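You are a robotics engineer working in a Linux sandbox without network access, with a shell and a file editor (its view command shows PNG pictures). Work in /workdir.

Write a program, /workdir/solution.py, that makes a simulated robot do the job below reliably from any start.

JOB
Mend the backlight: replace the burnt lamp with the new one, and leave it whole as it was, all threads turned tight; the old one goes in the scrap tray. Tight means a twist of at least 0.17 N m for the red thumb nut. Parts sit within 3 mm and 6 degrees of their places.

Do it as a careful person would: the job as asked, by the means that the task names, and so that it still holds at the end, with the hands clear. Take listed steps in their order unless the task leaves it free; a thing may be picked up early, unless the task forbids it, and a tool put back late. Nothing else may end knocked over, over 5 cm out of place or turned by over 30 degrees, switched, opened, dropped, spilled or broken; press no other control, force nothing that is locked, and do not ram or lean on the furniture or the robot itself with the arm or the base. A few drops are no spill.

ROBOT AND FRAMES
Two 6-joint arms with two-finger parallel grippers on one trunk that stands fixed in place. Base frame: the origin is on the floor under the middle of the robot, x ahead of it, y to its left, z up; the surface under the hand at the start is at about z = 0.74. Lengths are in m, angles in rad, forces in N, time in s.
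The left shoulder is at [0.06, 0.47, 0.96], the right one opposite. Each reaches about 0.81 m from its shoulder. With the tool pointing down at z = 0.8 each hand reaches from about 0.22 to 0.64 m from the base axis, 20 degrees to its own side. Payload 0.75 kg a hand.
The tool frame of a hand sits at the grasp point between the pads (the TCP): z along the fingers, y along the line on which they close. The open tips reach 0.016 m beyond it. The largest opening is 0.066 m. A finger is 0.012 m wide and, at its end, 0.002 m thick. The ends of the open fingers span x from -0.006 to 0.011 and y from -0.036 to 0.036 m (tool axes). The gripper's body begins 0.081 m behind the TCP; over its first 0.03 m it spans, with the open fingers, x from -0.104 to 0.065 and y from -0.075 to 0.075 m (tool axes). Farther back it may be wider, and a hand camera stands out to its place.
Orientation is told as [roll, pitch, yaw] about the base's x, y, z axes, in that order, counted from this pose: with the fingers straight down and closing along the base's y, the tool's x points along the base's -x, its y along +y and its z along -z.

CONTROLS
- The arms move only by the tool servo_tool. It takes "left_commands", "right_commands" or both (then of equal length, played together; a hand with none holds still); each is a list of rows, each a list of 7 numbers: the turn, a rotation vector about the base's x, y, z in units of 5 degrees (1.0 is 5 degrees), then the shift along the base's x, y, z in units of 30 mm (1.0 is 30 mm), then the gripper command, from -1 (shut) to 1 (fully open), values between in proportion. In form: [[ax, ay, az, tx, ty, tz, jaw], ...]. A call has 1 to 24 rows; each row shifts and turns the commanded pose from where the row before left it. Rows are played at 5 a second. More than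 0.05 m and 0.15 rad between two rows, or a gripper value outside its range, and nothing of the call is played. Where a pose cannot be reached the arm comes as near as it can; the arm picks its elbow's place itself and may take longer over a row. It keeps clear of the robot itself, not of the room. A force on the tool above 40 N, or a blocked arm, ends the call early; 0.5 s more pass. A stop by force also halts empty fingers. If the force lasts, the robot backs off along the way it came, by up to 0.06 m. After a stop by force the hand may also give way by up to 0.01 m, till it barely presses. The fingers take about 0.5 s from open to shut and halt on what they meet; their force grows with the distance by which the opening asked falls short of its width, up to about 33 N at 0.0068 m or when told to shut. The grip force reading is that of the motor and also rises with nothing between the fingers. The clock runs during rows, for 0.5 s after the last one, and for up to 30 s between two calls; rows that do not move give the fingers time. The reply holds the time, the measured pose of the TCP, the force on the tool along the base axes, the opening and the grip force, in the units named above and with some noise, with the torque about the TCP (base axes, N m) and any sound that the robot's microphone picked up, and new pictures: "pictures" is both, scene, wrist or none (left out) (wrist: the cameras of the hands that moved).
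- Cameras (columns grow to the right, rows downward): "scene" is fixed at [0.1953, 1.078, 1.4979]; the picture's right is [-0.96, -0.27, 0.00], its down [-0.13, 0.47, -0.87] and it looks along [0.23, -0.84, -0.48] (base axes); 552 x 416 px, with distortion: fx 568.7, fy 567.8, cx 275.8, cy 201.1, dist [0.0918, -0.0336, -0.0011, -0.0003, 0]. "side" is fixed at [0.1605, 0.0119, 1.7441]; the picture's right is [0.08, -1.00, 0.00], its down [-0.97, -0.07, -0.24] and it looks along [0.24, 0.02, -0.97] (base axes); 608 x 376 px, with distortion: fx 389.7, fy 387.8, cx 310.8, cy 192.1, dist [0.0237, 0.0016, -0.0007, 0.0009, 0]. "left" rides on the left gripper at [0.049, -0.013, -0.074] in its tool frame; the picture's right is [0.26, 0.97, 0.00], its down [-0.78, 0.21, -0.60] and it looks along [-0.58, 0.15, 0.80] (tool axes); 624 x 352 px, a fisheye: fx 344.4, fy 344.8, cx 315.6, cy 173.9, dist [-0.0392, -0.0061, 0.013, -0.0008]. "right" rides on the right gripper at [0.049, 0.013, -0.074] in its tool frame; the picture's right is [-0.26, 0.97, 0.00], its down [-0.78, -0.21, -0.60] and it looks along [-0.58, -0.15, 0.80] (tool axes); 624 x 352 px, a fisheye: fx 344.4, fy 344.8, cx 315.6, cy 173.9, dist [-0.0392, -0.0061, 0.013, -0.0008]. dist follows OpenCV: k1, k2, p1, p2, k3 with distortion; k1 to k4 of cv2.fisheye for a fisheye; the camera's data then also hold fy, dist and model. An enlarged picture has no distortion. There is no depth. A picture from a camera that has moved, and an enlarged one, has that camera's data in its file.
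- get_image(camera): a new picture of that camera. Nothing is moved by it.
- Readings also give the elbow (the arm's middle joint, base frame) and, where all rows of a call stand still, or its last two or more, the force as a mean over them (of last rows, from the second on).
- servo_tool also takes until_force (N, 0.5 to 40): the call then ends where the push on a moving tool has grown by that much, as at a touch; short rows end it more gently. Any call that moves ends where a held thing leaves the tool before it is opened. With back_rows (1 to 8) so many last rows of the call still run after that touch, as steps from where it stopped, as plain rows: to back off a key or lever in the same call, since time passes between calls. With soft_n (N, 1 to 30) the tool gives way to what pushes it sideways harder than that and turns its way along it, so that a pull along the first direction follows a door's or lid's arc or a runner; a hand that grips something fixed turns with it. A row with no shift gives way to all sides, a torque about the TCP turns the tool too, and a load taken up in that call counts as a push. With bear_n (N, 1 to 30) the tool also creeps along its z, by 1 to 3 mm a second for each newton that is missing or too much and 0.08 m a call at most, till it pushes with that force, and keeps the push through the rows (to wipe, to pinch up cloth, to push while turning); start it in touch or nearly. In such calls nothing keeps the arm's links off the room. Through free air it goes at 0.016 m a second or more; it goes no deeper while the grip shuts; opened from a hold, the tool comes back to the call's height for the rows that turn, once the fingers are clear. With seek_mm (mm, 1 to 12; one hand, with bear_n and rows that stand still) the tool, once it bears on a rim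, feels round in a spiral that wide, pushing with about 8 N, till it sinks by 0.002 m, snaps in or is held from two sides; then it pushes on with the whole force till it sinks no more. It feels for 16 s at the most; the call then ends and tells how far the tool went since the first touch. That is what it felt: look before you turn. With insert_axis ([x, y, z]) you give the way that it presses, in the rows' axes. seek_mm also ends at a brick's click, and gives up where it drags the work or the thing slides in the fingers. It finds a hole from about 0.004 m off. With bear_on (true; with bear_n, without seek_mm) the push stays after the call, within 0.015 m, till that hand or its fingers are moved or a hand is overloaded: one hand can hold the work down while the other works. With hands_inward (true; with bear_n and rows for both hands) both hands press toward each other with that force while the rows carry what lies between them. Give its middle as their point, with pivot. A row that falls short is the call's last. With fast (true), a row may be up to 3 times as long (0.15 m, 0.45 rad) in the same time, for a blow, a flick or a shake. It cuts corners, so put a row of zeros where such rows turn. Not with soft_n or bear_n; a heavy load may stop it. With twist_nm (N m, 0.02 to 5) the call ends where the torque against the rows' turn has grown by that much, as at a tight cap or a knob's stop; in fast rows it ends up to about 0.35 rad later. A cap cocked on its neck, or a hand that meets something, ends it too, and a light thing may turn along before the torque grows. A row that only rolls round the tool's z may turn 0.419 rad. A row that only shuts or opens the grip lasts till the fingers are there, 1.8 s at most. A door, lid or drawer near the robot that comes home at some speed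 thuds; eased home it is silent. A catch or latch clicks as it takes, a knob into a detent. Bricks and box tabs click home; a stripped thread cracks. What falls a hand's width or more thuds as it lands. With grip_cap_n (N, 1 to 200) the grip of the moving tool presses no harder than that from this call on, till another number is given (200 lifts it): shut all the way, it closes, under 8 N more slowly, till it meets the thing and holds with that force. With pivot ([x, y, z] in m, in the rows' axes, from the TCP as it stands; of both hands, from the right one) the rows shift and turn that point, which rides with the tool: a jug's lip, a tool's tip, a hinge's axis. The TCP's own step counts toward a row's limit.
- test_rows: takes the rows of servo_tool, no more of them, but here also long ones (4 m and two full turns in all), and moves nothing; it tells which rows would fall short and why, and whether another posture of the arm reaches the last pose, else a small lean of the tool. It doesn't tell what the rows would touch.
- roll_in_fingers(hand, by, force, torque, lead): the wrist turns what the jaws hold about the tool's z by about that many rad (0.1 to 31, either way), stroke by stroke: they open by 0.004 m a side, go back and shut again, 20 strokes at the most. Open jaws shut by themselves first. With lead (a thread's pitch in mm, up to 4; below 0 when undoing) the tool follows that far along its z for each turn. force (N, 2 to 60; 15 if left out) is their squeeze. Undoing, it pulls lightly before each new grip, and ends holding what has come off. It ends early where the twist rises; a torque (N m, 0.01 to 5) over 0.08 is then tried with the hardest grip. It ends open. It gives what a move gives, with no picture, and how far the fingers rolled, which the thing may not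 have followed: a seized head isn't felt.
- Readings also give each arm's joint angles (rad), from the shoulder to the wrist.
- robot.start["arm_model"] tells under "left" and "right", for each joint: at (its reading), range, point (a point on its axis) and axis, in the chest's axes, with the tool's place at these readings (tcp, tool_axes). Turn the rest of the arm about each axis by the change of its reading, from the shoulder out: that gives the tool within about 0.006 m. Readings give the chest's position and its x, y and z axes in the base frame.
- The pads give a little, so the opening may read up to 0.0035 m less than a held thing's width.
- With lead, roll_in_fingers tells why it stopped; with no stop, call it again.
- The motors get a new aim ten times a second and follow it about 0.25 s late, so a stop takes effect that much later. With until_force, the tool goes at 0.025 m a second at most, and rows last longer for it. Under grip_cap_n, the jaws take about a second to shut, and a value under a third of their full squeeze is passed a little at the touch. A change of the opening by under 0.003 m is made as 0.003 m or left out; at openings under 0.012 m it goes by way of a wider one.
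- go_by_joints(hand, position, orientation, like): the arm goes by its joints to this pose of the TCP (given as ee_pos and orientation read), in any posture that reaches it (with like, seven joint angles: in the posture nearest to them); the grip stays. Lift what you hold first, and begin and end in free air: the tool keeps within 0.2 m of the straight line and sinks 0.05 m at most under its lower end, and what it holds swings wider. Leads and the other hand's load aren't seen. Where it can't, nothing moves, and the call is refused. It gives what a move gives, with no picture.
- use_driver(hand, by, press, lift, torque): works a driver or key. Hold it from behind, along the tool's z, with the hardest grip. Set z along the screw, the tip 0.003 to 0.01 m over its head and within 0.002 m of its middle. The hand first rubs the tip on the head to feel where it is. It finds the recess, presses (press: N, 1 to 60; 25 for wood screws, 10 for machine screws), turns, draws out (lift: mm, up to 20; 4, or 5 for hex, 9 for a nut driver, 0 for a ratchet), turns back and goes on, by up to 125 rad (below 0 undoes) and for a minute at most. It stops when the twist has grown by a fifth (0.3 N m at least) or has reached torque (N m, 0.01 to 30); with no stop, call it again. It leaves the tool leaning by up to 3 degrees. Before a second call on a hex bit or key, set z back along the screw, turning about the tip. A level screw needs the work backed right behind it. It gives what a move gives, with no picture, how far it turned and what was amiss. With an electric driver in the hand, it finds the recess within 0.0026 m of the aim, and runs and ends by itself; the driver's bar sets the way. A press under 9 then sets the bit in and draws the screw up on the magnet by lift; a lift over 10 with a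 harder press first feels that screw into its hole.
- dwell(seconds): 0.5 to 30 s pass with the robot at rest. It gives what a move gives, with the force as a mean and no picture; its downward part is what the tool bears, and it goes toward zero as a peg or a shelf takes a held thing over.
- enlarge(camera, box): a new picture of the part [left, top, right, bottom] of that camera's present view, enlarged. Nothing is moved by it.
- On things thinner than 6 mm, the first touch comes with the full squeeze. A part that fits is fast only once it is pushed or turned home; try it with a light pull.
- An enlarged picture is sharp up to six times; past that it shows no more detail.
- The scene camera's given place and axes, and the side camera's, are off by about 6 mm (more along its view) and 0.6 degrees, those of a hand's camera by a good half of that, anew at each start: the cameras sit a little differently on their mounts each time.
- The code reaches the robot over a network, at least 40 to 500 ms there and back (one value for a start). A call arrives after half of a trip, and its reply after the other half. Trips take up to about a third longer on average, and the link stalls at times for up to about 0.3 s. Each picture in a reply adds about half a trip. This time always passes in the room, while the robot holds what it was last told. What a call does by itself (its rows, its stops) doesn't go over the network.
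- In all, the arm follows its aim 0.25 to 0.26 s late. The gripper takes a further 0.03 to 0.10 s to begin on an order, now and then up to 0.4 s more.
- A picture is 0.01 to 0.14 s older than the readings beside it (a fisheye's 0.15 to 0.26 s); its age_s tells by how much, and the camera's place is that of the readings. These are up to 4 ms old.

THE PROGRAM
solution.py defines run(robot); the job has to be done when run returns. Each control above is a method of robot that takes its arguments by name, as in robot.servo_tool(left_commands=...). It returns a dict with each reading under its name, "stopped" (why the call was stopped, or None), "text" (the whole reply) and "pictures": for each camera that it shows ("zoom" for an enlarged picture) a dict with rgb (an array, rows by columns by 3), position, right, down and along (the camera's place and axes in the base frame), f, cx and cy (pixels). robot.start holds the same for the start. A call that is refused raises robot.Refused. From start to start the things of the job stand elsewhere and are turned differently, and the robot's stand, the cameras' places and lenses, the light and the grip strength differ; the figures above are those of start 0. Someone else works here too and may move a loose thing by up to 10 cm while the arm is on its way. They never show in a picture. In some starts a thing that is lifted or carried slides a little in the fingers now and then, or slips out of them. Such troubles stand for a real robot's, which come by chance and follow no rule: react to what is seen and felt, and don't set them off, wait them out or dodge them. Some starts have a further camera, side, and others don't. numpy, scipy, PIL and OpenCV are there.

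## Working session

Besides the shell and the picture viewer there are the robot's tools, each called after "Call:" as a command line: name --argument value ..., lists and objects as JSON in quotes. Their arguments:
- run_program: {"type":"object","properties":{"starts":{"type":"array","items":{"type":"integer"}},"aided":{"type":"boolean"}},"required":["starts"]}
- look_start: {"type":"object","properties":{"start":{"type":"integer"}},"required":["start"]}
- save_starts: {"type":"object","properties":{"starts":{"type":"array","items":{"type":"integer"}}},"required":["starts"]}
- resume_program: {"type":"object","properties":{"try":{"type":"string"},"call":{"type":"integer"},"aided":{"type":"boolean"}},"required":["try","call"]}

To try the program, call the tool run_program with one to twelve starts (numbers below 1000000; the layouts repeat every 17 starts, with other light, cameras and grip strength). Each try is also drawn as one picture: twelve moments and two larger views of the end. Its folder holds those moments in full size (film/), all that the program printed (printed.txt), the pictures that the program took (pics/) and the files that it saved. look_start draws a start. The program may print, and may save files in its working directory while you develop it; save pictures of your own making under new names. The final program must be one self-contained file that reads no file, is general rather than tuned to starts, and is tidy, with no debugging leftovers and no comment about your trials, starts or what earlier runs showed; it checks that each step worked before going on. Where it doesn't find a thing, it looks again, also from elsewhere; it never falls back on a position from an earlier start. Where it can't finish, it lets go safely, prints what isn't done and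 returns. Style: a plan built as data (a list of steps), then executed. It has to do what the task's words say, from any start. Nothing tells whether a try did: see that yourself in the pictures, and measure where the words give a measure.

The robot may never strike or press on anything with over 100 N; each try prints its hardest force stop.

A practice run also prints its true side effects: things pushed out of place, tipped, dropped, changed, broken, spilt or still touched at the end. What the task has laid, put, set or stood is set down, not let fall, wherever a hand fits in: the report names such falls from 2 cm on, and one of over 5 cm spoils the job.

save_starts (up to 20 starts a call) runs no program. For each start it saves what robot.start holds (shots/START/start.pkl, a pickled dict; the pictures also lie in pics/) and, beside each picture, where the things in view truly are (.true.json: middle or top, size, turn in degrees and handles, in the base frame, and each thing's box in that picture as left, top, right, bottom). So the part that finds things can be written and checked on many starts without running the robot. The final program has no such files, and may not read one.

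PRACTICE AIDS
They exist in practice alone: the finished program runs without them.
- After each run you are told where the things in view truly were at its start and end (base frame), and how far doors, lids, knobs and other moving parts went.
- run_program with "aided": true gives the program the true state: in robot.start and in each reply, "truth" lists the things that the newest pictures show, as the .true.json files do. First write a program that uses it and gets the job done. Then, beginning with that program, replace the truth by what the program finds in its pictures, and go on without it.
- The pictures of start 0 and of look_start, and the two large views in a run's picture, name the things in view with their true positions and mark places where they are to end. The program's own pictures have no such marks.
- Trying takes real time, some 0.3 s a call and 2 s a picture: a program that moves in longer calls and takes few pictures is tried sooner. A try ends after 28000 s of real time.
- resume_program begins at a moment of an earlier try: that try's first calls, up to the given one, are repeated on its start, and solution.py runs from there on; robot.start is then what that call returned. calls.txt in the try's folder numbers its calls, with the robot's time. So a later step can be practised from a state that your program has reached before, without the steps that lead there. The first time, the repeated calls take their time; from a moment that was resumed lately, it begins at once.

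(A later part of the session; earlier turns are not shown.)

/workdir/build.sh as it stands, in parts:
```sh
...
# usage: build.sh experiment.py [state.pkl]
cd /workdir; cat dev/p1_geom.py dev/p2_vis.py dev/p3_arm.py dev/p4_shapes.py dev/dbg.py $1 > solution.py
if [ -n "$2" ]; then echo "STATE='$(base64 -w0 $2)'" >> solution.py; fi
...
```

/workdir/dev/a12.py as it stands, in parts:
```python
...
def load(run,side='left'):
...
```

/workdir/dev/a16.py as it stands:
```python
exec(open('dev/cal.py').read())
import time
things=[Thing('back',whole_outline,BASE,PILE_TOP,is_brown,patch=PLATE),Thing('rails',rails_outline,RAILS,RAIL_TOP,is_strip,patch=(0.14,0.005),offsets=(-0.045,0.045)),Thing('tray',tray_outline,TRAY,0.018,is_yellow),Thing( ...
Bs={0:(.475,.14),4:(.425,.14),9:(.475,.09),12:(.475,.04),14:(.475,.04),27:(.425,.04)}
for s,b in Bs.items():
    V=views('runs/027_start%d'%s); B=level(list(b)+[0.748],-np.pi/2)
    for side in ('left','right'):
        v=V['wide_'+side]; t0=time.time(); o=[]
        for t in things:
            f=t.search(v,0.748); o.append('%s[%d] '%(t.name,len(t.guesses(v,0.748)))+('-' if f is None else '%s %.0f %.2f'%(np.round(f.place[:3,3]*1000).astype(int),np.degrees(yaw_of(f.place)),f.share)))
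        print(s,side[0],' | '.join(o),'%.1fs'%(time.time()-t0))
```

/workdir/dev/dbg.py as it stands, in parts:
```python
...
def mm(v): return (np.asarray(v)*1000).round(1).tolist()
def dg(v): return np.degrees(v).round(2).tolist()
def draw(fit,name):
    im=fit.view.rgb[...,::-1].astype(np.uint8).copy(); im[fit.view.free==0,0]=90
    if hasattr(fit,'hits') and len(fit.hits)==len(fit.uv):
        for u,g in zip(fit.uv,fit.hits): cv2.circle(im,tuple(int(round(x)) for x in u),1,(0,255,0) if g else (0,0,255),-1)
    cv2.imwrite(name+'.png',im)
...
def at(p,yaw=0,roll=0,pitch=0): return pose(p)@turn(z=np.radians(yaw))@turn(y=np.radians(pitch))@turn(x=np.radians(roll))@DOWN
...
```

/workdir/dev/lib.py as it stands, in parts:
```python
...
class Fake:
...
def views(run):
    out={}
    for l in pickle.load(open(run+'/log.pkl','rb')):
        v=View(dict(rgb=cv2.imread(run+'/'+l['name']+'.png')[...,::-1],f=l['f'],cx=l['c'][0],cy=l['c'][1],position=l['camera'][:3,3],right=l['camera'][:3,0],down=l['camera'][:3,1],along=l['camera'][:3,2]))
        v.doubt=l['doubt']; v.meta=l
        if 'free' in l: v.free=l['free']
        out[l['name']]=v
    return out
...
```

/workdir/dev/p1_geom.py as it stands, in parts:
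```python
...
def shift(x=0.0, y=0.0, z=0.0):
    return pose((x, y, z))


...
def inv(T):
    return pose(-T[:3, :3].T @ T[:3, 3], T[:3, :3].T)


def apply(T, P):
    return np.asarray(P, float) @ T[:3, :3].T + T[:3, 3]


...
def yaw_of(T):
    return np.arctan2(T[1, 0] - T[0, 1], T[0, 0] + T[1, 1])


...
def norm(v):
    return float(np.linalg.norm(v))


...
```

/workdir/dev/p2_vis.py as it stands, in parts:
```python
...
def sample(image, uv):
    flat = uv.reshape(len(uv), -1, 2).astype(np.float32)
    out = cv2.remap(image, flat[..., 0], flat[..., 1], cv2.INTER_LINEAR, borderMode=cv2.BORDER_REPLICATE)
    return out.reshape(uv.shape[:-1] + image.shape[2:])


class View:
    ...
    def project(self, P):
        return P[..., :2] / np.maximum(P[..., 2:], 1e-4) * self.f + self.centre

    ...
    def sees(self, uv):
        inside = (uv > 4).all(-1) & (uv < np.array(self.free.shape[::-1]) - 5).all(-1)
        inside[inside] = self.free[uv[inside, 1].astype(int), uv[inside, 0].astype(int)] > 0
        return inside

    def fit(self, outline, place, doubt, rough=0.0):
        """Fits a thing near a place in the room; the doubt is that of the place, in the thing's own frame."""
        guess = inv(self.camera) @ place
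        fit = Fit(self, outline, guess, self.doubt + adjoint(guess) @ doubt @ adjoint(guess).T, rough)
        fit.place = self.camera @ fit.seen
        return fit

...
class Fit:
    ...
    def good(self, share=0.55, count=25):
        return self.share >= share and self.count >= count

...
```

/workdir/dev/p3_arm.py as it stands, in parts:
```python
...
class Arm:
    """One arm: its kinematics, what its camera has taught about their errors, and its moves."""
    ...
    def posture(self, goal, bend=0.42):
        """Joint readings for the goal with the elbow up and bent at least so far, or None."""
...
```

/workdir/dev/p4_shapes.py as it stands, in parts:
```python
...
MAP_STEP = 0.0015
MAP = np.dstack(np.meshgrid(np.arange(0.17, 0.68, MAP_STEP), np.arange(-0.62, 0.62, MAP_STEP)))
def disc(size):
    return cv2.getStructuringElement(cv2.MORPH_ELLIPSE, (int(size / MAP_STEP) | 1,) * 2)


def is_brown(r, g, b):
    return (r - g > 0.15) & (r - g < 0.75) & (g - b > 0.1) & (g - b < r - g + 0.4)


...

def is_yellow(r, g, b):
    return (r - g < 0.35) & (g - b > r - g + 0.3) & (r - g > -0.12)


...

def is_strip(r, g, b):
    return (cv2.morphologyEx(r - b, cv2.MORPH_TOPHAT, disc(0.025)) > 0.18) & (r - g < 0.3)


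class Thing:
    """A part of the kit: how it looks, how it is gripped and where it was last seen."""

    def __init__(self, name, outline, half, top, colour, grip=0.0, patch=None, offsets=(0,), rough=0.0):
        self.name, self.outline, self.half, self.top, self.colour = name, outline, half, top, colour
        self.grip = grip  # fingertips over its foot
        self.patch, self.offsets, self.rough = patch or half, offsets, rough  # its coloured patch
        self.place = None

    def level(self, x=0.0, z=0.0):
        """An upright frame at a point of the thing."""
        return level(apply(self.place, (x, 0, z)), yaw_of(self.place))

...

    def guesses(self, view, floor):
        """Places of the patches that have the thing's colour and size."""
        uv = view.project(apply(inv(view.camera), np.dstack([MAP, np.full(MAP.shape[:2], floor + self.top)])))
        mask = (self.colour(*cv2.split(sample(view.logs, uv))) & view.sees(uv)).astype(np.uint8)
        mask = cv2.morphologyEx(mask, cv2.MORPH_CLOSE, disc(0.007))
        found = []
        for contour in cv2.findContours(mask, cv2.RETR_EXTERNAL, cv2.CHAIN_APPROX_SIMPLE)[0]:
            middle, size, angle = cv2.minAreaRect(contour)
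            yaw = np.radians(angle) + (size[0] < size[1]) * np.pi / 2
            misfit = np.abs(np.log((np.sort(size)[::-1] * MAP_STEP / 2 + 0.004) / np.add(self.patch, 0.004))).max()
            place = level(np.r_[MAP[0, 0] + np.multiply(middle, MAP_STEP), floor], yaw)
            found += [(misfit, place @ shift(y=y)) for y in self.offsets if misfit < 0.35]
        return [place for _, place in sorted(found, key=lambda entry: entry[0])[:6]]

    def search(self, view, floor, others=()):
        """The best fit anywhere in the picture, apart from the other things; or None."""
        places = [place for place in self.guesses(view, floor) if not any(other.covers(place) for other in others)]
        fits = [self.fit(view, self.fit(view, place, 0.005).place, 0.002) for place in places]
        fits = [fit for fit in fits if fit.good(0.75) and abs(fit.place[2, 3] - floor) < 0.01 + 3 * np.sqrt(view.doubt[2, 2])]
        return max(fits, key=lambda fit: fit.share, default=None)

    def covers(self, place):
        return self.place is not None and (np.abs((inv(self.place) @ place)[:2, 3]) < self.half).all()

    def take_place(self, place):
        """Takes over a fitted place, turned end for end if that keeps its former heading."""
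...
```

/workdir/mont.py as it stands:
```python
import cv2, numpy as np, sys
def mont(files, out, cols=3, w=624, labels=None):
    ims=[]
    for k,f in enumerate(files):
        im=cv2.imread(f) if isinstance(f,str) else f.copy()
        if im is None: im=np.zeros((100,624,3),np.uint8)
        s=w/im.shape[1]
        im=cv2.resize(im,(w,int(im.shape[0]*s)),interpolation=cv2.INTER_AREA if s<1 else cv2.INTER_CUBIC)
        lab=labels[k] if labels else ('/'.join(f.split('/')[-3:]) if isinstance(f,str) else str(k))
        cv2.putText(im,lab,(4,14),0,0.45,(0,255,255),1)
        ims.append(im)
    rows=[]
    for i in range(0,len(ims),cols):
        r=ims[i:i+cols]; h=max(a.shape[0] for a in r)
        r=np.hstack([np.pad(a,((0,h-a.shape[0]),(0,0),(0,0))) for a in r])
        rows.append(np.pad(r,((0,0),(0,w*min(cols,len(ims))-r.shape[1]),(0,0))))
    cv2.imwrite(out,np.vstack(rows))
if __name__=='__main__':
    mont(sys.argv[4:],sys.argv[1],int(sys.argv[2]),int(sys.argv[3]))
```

View /workdir/start0/pics/000_scene.png

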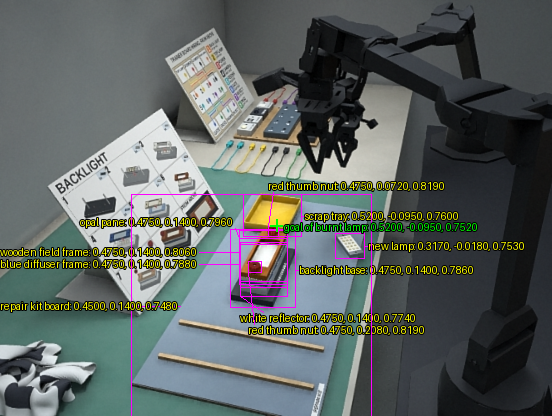

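View /tmp/m.png

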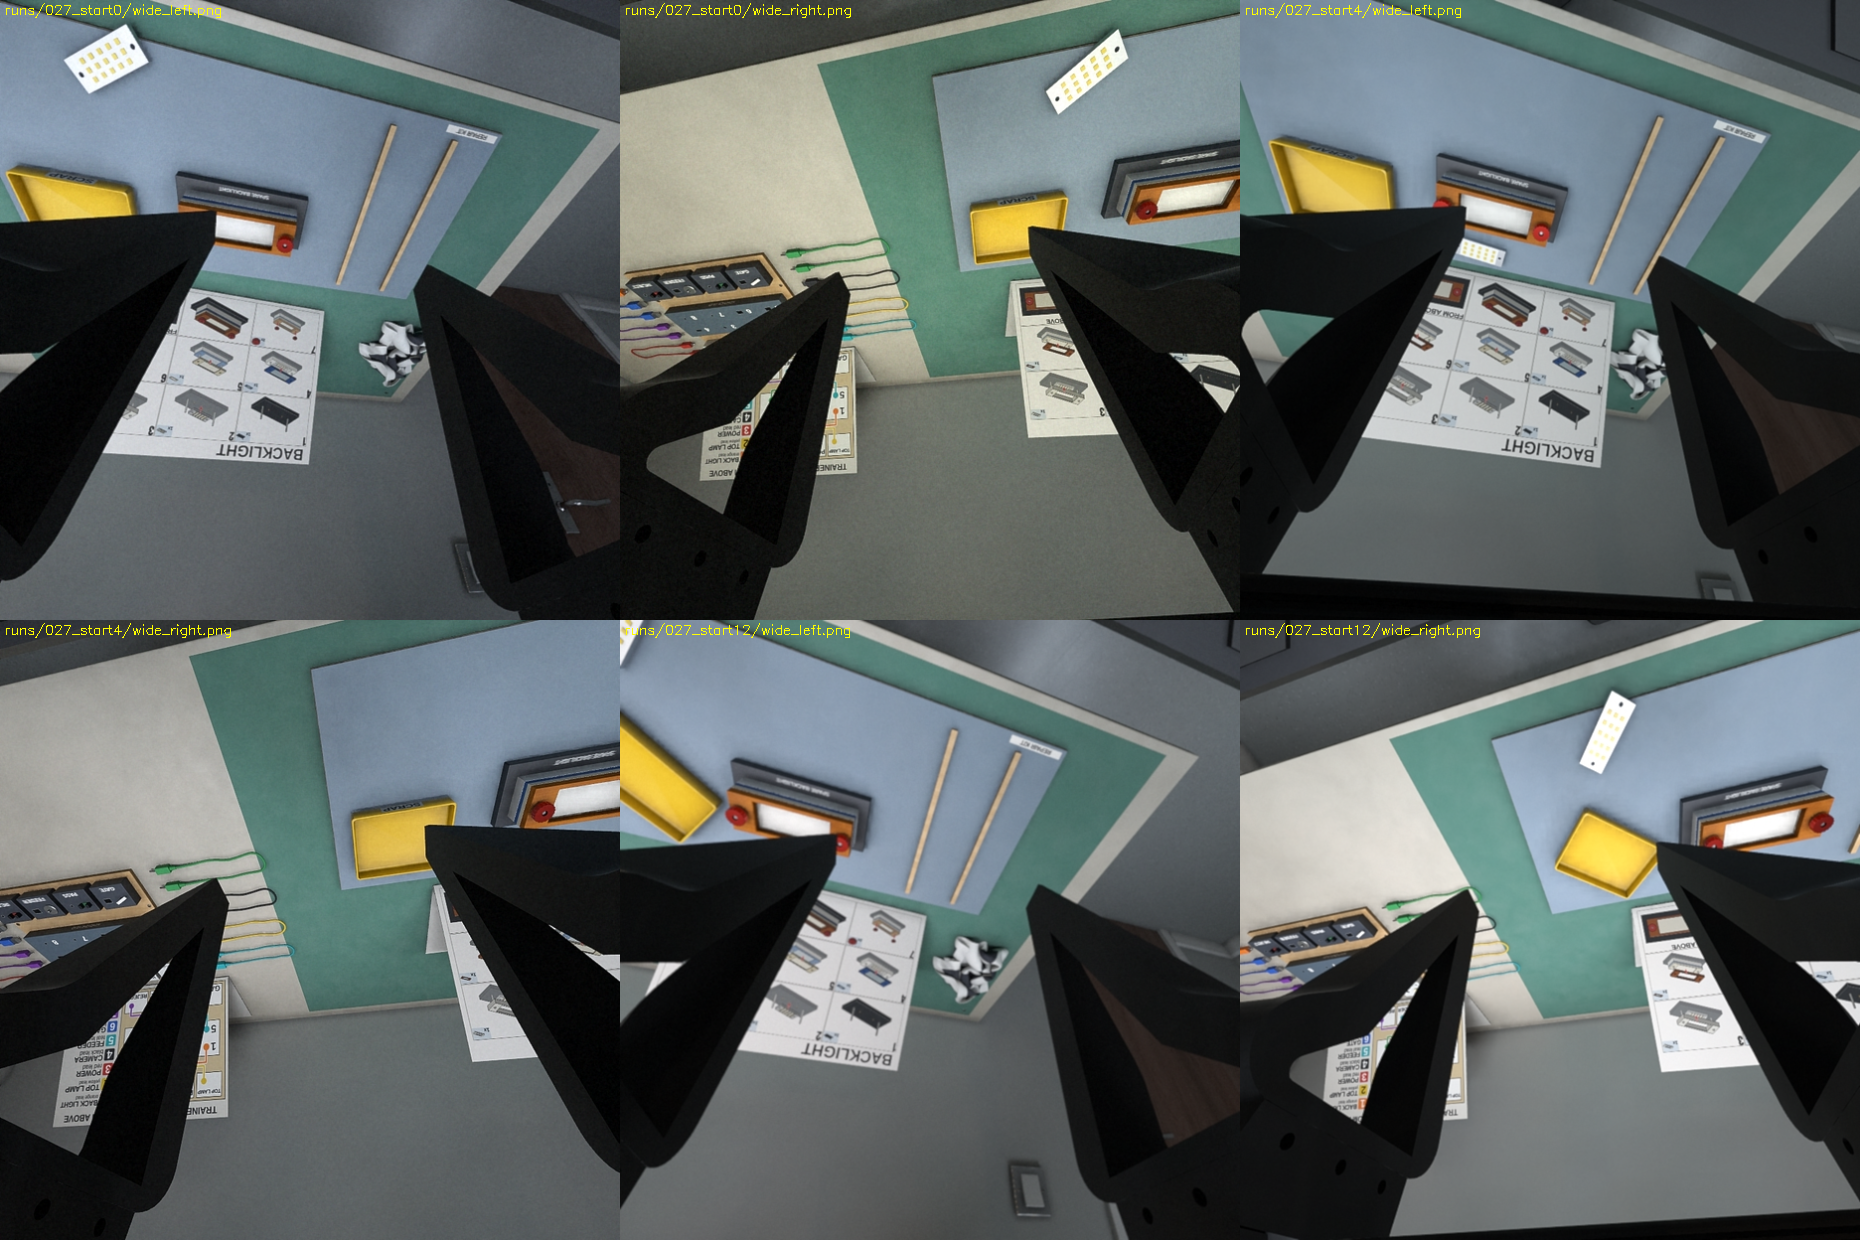

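```bash
cd /workdir && cat > dev/a17.py <<'E'
exec(open('dev/cal.py').read())
t=Thing('new',new_outline,LAMP,LAMP_TOP,is_bright)
k=0;fs=[]
for s in (0,4,9,12,14,27):
    V=views('runs/027_start%d'%s)
    print(s,'true',V['lamp0'].meta['lamp']['centre'],V['lamp0'].meta['lamp']['yaw'])
    for side in ('left','right'):
        v=V['wide_'+side]
        for g in t.guesses(v,0.748):
            f=t.fit(v,g,0.005); f2=t.fit(v,f.place,0.002)
            print('  ',side,mm(g[:3,3]),dg(yaw_of(g)),'->',mm(f.place[:3,3]),round(f.share,2),mm(f2.place[:3,3]),round(f2.share,2),f2.count)
            if s in(0,12) : draw(f2,'/tmp/f%d'%k); 
            if s in (0,12):
                im=cv2.imread('/tmp/f%d.png'%k); c=v.project(apply(inv(v.camera),g[:3,3])).astype(int); c=np.clip(c,90,np.array(im.shape[1::-1])-90)
                cv2.imwrite('/tmp/f%d.png'%k,cv2.resize(im[c[1]-90:c[1]+90,c[0]-90:c[0]+90],None,fx=2,fy=2)); fs.append('/tmp/f%d.png'%k); k+=1
import os; os.system('python3 mont.py /tmp/m.png 5 360 '+' '.join(fs))
E
python3 dev/a17.py
```

```text
0 true [0.317, -0.018, 0.753] 122.0
   left [494.7, 134.6, 748.0] 93.37 -> [467.7, 134.4, 791.4] 0.82 [440.9, 134.8, 830.2] 0.5 40
   left [499.6, -197.5, 748.0] 143.13 -> [514.1, -181.5, 736.7] 0.19 [514.9, -176.4, 732.1] 0.2 16
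   right [508.7, 155.5, 748.0] 83.66 -> [496.9, 157.8, 754.5] 0.37 [495.7, 156.0, 756.2] 0.37 45
   right [468.2, -70.8, 748.0] 74.88 -> [472.6, -84.8, 741.6] 0.4 [472.7, -85.0, 741.5] 0.4 45
4 true [0.524, 0.116, 0.753] 85.0
   left [462.8, 145.2, 748.0] 88.75 -> [428.5, 155.3, 810.2] 0.6 [411.8, 154.4, 840.9] 0.7 86
   left [447.6, 28.8, 748.0] 98.88 -> [470.3, 117.1, 707.5] 0.38 [536.9, 125.3, 751.1] 0.68 82
   right [636.5, -47.0, 748.0] 180.0 -> [680.3, -64.8, 797.3] 0.37 [641.3, -52.2, 767.2] 0.44 40
   right [606.5, -400.6, 748.0] 72.82 -> [559.2, -407.3, 718.6] 0.76 [525.0, -405.7, 708.4] 0.41 38
   right [491.8, 162.9, 748.0] 84.29 -> [482.7, 149.9, 762.5] 0.25 [474.5, 140.4, 776.4] 0.31 32
   right [454.4, -42.7, 748.0] 78.47 -> [464.8, -75.0, 734.5] 0.41 [464.8, -75.3, 734.5] 0.41 42
9 true [0.346, 0.06, 0.753] -17.0
   left [317.0, -116.0, 748.0] 90.0 -> [318.1, -88.8, 722.9] 0.35 [318.7, -89.2, 720.7] 0.35 43
   right [486.0, 121.6, 748.0] 93.09 -> [453.2, 84.5, 802.2] 0.73 [441.9, 78.1, 811.1] 0.45 55
   right [665.0, -67.3, 748.0] 90.0 -> [664.6, -50.3, 765.1] 0.5 [662.0, -50.9, 767.5] 0.5 34
12 true [0.32, -0.151, 0.753] 142.0
   left [665.8, 370.0, 748.0] 90.0 -> [703.8, 309.9, 789.4] 0.4 [709.4, 335.5, 784.3] 0.46 56
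   left [472.3, 10.8, 748.0] 104.04 -> [472.1, 8.6, 760.6] 0.42 [467.7, 12.6, 768.9] 0.42 37
   right [597.5, -417.5, 748.0] 153.43 -> [627.8, -415.4, 776.5] 0.14 [617.8, -431.4, 770.9] 0.24 21
   right [515.3, 80.5, 748.0] 88.09 -> [505.6, 93.3, 746.5] 0.4 [506.6, 94.4, 745.0] 0.4 49
   right [653.0, -92.8, 748.0] 90.0 -> [654.7, -90.8, 734.3] 0.36 [661.0, -89.9, 727.6] 0.37 33
14 true [0.327, -0.275, 0.753] -17.0
   left [495.9, -0.8, 748.0] 104.93 -> [497.2, -8.3, 751.2] 0.45 [474.1, 2.3, 702.8] 0.77 94
   right [549.0, -280.6, 748.0] 2.39 -> [549.4, -227.6, 752.6] 0.19 [551.4, -228.6, 750.2] 0.2 24
   right [527.8, 75.3, 748.0] 90.0 -> [515.3, 81.5, 752.0] 0.46 [512.7, 78.6, 756.1] 0.46 48
27 true [0.283, -0.192, 0.753] -66.0
   left [453.8, 35.7, 748.0] 92.2 -> [441.3, 27.0, 752.8] 0.39 [439.8, 28.6, 756.2] 0.39 47
   right [587.5, -440.8, 748.0] 147.26 -> [611.8, -444.8, 772.6] 0.16 [612.2, -456.1, 776.1] 0.17 21
   right [462.3, 58.8, 748.0] 92.2 -> [427.3, 24.4, 812.6] 0.48 [418.0, 15.3, 829.1] 0.73 89
```

```bash
cd /workdir && cat > dev/a18.py <<'E'
exec(open('dev/cal.py').read())
t=Thing('new',new_outline,LAMP,LAMP_TOP,is_bright)
ims=[]
for s,side in ((0,'left'),(0,'right'),(12,'right'),(14,'right')):
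    view=views('runs/027_start%d'%s)['wide_'+side]
    uv = view.project(apply(inv(view.camera), np.dstack([MAP, np.full(MAP.shape[:2], 0.758)])))
    mask = (t.colour(*cv2.split(sample(view.logs, uv))) & view.sees(uv)).astype(np.uint8)
    ims+=[sample(view.rgb,uv)[...,::-1].astype(np.uint8),np.dstack([mask*255]*3)]
cv2.imwrite('/tmp/m.png',cv2.resize(np.hstack(ims),None,fx=0.7,fy=0.7))
E
python3 dev/a18.py
```

```text
(no output)
```

View /tmp/m.png

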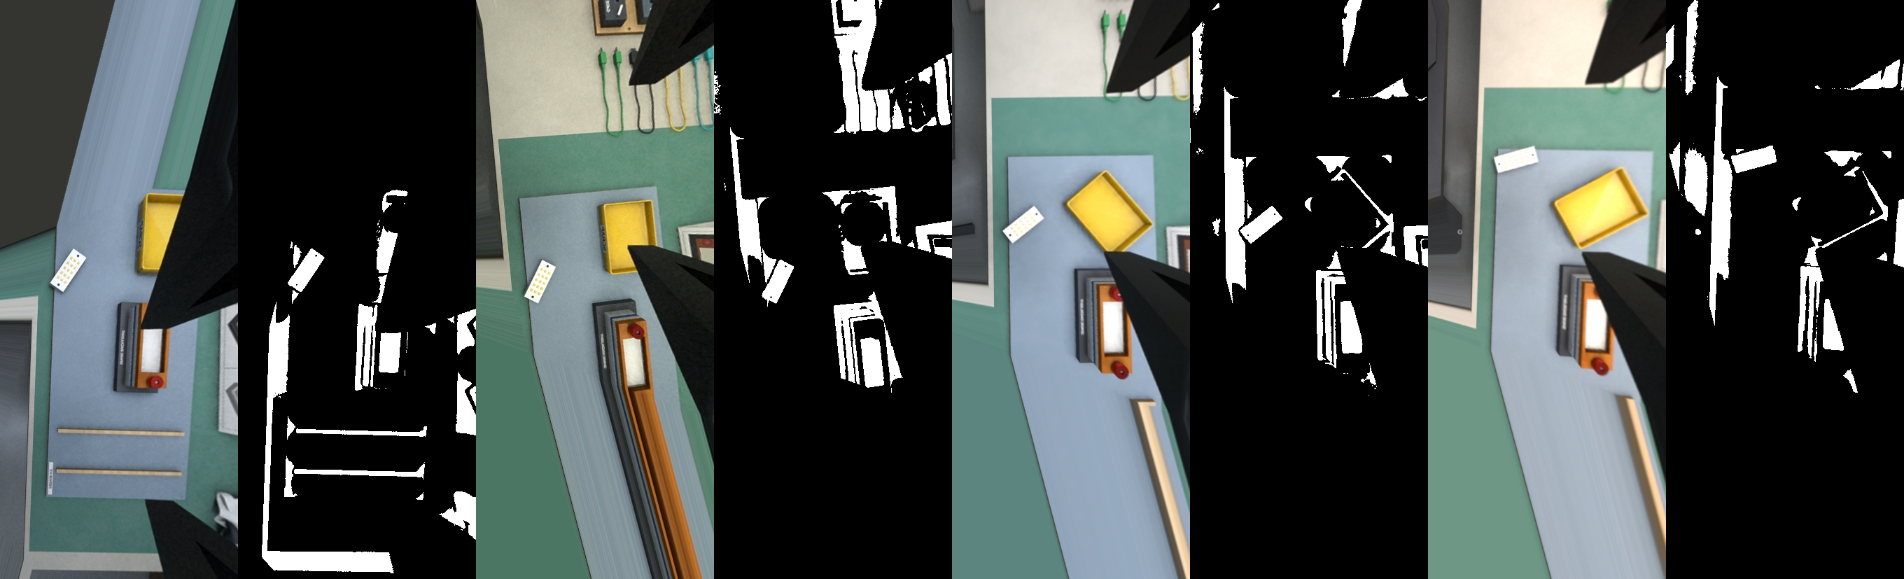

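```bash
cd /workdir && python3 - <<'E'
s=open('dev/p4_shapes.py').read()
a=s.index('def is_brown'); b=s.index('class Thing')
s=s[:a]+'''def brown(r, g, b):
    return [(r - g > low) & (r - g < 0.75) & (g - b > 0.1) & (g - b < r - g + 0.4) for low in (0.06, 0.15)]


def red(r, g, b):
    return [(r - g > low) & (g - b < 0.6 * (r - g)) for low in (0.55, 0.8)]


def yellow(r, g, b):
    return [(r - g < 0.35) & (g - b > r - g + low) & (r - g > -0.12) for low in (0.2, 0.35)]


def bright(r, g, b):
    return [(r > r.max() - less) & (r - g < 0.25) for less in (0.08, 0.16, 0.28, 0.45)]


def wooden(r, g, b):
    return [(cv2.morphologyEx(r - b, cv2.MORPH_TOPHAT, disc(0.025)) > 0.18) & (r - g < 0.3)]


'''+s[b:]
a=s.index('    def guesses'); b=s.index('    def covers')
s=s[:a]+'''    def guesses(self, view, floor):
        """Places of the patches that have the thing's colour and size, the likeliest first."""
        uv = view.project(apply(inv(view.camera), np.dstack([MAP, np.full(MAP.shape[:2], floor + self.top)])))
        shown, found, places = view.sees(uv), [], []
        for mask in self.colour(*cv2.split(sample(view.logs, uv) * shown[..., None])):
            mask = cv2.morphologyEx((mask & shown).astype(np.uint8), cv2.MORPH_CLOSE, disc(0.007))
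            for contour in cv2.findContours(mask, cv2.RETR_LIST, cv2.CHAIN_APPROX_SIMPLE)[0]:
                middle, size, angle = cv2.minAreaRect(contour)
                yaw = np.radians(angle) + (size[0] < size[1]) * np.pi / 2
                misfit = np.abs(np.log((np.sort(size)[::-1] * MAP_STEP / 2 + 0.004) / np.add(self.patch, 0.004))).max()
                place = level(np.r_[MAP[0, 0] + np.multiply(middle, MAP_STEP), floor], yaw)
                found += [(misfit, place @ shift(y=y)) for y in self.offsets if misfit < 0.35]
        for _, place in sorted(found, key=lambda entry: entry[0]):
            if all(norm((place - other)[:2, 3]) > 0.006 for other in places):
                places.append(place)
        return places[:6]

    def search(self, view, floor, others=()):
        """The best fit anywhere in the picture, apart from the other things; or None."""
        fits = [self.fit(view, self.fit(view, place, 0.005).place, 0.002) for place in self.guesses(view, floor)]
        fits = [fit for fit in fits if fit.good(0.75) and not any(other.covers(fit.place) for other in others)
                and abs(fit.place[2, 3] - floor) < 0.01 + np.sqrt(view.doubt[2, 2])]
        return max(fits, key=lambda fit: fit.share, default=None)

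'''+s[b:]
open('dev/p4_shapes.py','w').write(s)
E
sed -i 's/is_brown/brown/;s/is_strip/wooden/;s/is_yellow/yellow/;s/is_bright/bright/' dev/a16.py dev/a17.py; python3 dev/a16.py
```

```text
0 l back[0] - | rails[3] [439 360 722] 1 0.98 | tray[0] - | new[5] [313 -36 760] 124 1.00 2.2s
0 r back[1] [480 128 740] 85 1.00 | rails[0] - | tray[1] [ 489 -117  745] 84 0.94 | new[6] [305 -19 754] 116 1.00 2.1s
4 l back[1] [440 151 744] 89 0.96 | rails[2] [421 382 750] 180 1.00 | tray[1] - | new[3] [535 125 752] 82 0.79 1.5s
4 r back[0] - | rails[0] - | tray[1] [ 487 -110  747] 84 1.00 | new[5] [ 490 -384  766] 88 0.80 1.1s
9 l back[0] - | rails[3] [452 313 742] 1 0.99 | tray[1] [ 381 -156  742] 111 0.83 | new[2] [349  51 756] 163 1.00 1.3s
9 r back[1] [465  98 736] 93 1.00 | rails[0] - | tray[1] [ 381 -159  730] 113 0.99 | new[5] [333  56 744] 165 1.00 1.9s
12 l back[2] [461  27 742] 88 0.99 | rails[3] [443 260 742] 178 0.99 | tray[1] - | new[2] - 1.9s
12 r back[2] [478  50 757] 89 0.99 | rails[0] - | tray[1] [ 497 -161  747] 49 1.00 | new[4] [ 320 -140  756] 142 1.00 1.6s
14 l back[2] [476  21 753] 90 0.99 | rails[3] [451 253 746] -180 1.00 | tray[1] - | new[6] - 2.5s
14 r back[1] [504  55 738] 92 0.96 | rails[0] - | tray[1] [ 530 -177  750] 153 1.00 | new[3] [ 351 -274  771] 165 0.98 1.1s
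27 l back[1] [432  49 744] 92 1.00 | rails[3] [396 280 746] 2 1.00 | tray[1] - | new[3] - 1.7s
27 r back[2] [443  37 742] 92 0.99 | rails[0] - | tray[1] [ 500 -201  741] 92 1.00 | new[3] [ 303 -202  753] 116 1.00 1.6s
```

```bash
cd /workdir && python3 - <<'E'
import json,glob
for s in (0,4,12):
    f=glob.glob('shots/%d/pics/*scene*.true.json'%s)[0]
    d=json.load(open(f)); d=d if isinstance(d,list) else d.get('things',d)
    print(s,[(t['name'],t.get('centre',t.get('top')),t.get('size')) for t in d if s==0 or 'lamp' in t['name'] or 'tray' in t['name']])
E
python3 mont.py /tmp/m.png 3 600 runs/025_start2/held.png runs/025_start2/overrails.png runs/025_start2/onrails.png runs/026_start2/up8.png runs/026_start2/b0.png runs/024_start2/parked0.png
```

```text
0 [('new lamp', [0.317, -0.018, 0.753], [0.086, 0.034, 0.01]), ('white reflector', [0.475, 0.14, 0.774], [0.16, 0.056, 0.02]), ('blue diffuser frame', [0.475, 0.14, 0.788], [0.16, 0.056, 0.008]), ('opal pane', [0.475, 0.14, 0.796], [0.16, 0.056, 0.008]), ('wooden field frame', [0.475, 0.14, 0.806], [0.16, 0.056, 0.012]), ('red thumb nut', [0.475, 0.208, 0.819], [0.024, 0.024, 0.014]), ('red thumb nut', [0.475, 0.072, 0.819], [0.024, 0.024, 0.014]), ('scrap tray', [0.52, -0.095, 0.752], [0.142, 0.102]), ('scrap tray', [0.52, -0.095, 0.76], [0.15, 0.11, 0.025]), ('backlight base', [0.475, 0.14, 0.786], [0.19, 0.09, 0.075]), ('repair kit board', [0.45, 0.14, 0.748], [0.68, 0.32, 0.016])]
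4 [('new lamp', [0.524, 0.116, 0.753], [0.086, 0.034, 0.01]), ('scrap tray', [0.47, -0.095, 0.752], [0.142, 0.102]), ('scrap tray', [0.47, -0.095, 0.76], [0.15, 0.11, 0.025])]
12 [('new lamp', [0.32, -0.151, 0.753], [0.086, 0.034, 0.01]), ('scrap tray', [0.496, -0.172, 0.752], [0.142, 0.102]), ('scrap tray', [0.496, -0.172, 0.76], [0.15, 0.11, 0.025])]
```

View /tmp/m.png

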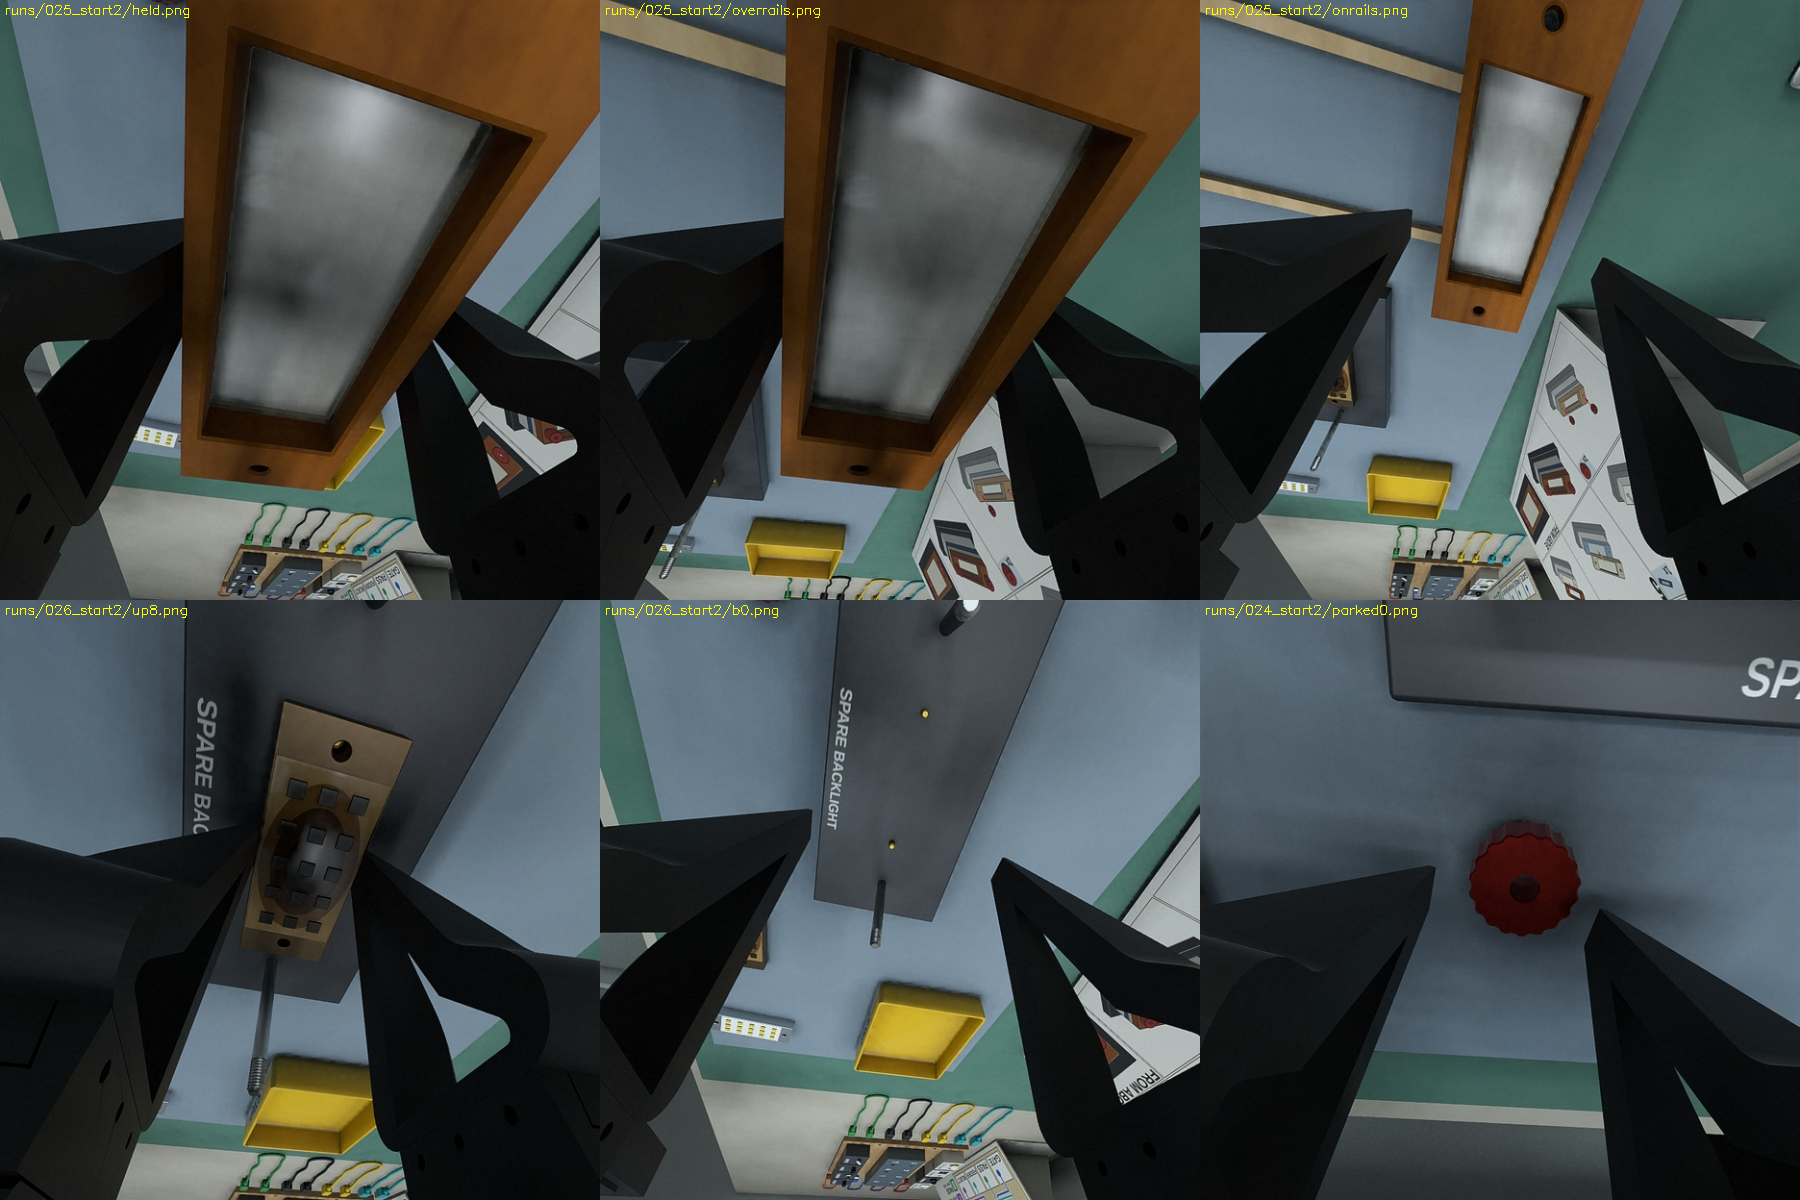

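```bash
cd /workdir && python3 - <<'E'
exec(open('dev/lib.py').read())
S=pickle.load(open('runs/027_start0/calls.pkl','rb'))[0]
L=Arm(Fake(S),'left')
for r in (0.3,0.45,0.5,0.53,0.55,0.56,0.57,0.58,0.59):
    o=[]
    for z in (0.767,0.83,0.873):
        q=L.posture(at([0.06+r*0.7071,0.47-r*0.7071,z],-90),0.25); o.append(None if q is None else round(q[2],2))
    for lean in (5,10,15):
        q=L.posture(at([0.06+r*0.7071,0.47-r*0.7071,0.767],-90,0,-lean),0.25); o.append(None if q is None else round(q[2],2))
    print(r,o, L.posture(at([0.06+r*0.7071,0.47-r*0.7071,0.767],-90),0.25))
print(L.limits)
E
grep -n "stopped" -r runs/*/calls.txt | awk -F'stopped' '{print substr($2,1,110)}' | sort | uniq -c | sort -rn | head; sed -n 1,6p runs/027_start0/calls.txt | cut -c1-250
```

```text
0.3 [np.float64(2.3), np.float64(2.27), np.float64(2.22), np.float64(2.35), np.float64(2.39), np.float64(2.43)] [ 0.7864  0.3169  2.301  -0.0012  0.5241 -0.7841]
0.45 [np.float64(1.66), np.float64(1.64), np.float64(1.59), np.float64(1.72), np.float64(1.78), np.float64(1.83)] [ 0.786   0.6353  1.6626 -0.0008  0.8441 -0.7849]
0.5 [np.float64(1.4), np.float64(1.37), np.float64(1.32), np.float64(1.46), np.float64(1.53), np.float64(1.59)] [ 0.786   0.7683  1.3954 -0.0007  0.9783 -0.7851]
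0.53 [np.float64(1.21), np.float64(1.18), np.float64(1.12), np.float64(1.29), np.float64(1.36), np.float64(1.43)] [ 0.7859  0.8622  1.2067 -0.0007  1.0732 -0.7852]
0.55 [np.float64(1.06), np.float64(1.03), np.float64(0.97), np.float64(1.15), np.float64(1.23), np.float64(1.31)] [ 0.7859  0.9348  1.0605 -0.0007  1.1467 -0.7853]
0.56 [np.float64(0.98), np.float64(0.94), np.float64(0.87), np.float64(1.08), np.float64(1.17), np.float64(1.24)] [ 0.7859  0.9758  0.978  -0.0007  1.1882 -0.7854]
0.57 [np.float64(0.89), np.float64(0.84), np.float64(0.77), np.float64(1.0), np.float64(1.09), np.float64(1.17)] [ 0.7859  1.0214  0.8862 -0.0007  1.2344 -0.7854]
0.58 [np.float64(0.78), np.float64(0.73), np.float64(0.64), np.float64(0.91), np.float64(1.01), np.float64(1.1)] [ 0.7859  1.0737  0.7808 -0.0007  1.2875 -0.7855]
0.59 [np.float64(0.65), np.float64(0.59), np.float64(0.46), np.float64(0.81), np.float64(0.92), np.float64(1.02)] [ 0.7859  1.1374  0.6526 -0.0006  1.3521 -0.7855]
[[-3.0543  3.0543]
 [-1.8151  1.2217]
 [ 0.0349  3.1067]
 [-3.0543  3.0543]
 [-1.8326  2.1991]
 [-3.0543  3.0543]]
1 1.1 s go_by_joints
2 2.6 s go_by_joints
3 3.5 s servo_tool
4 3.6 s enlarge
5 3.9 s enlarge
6 4.9 s servo_tool
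```

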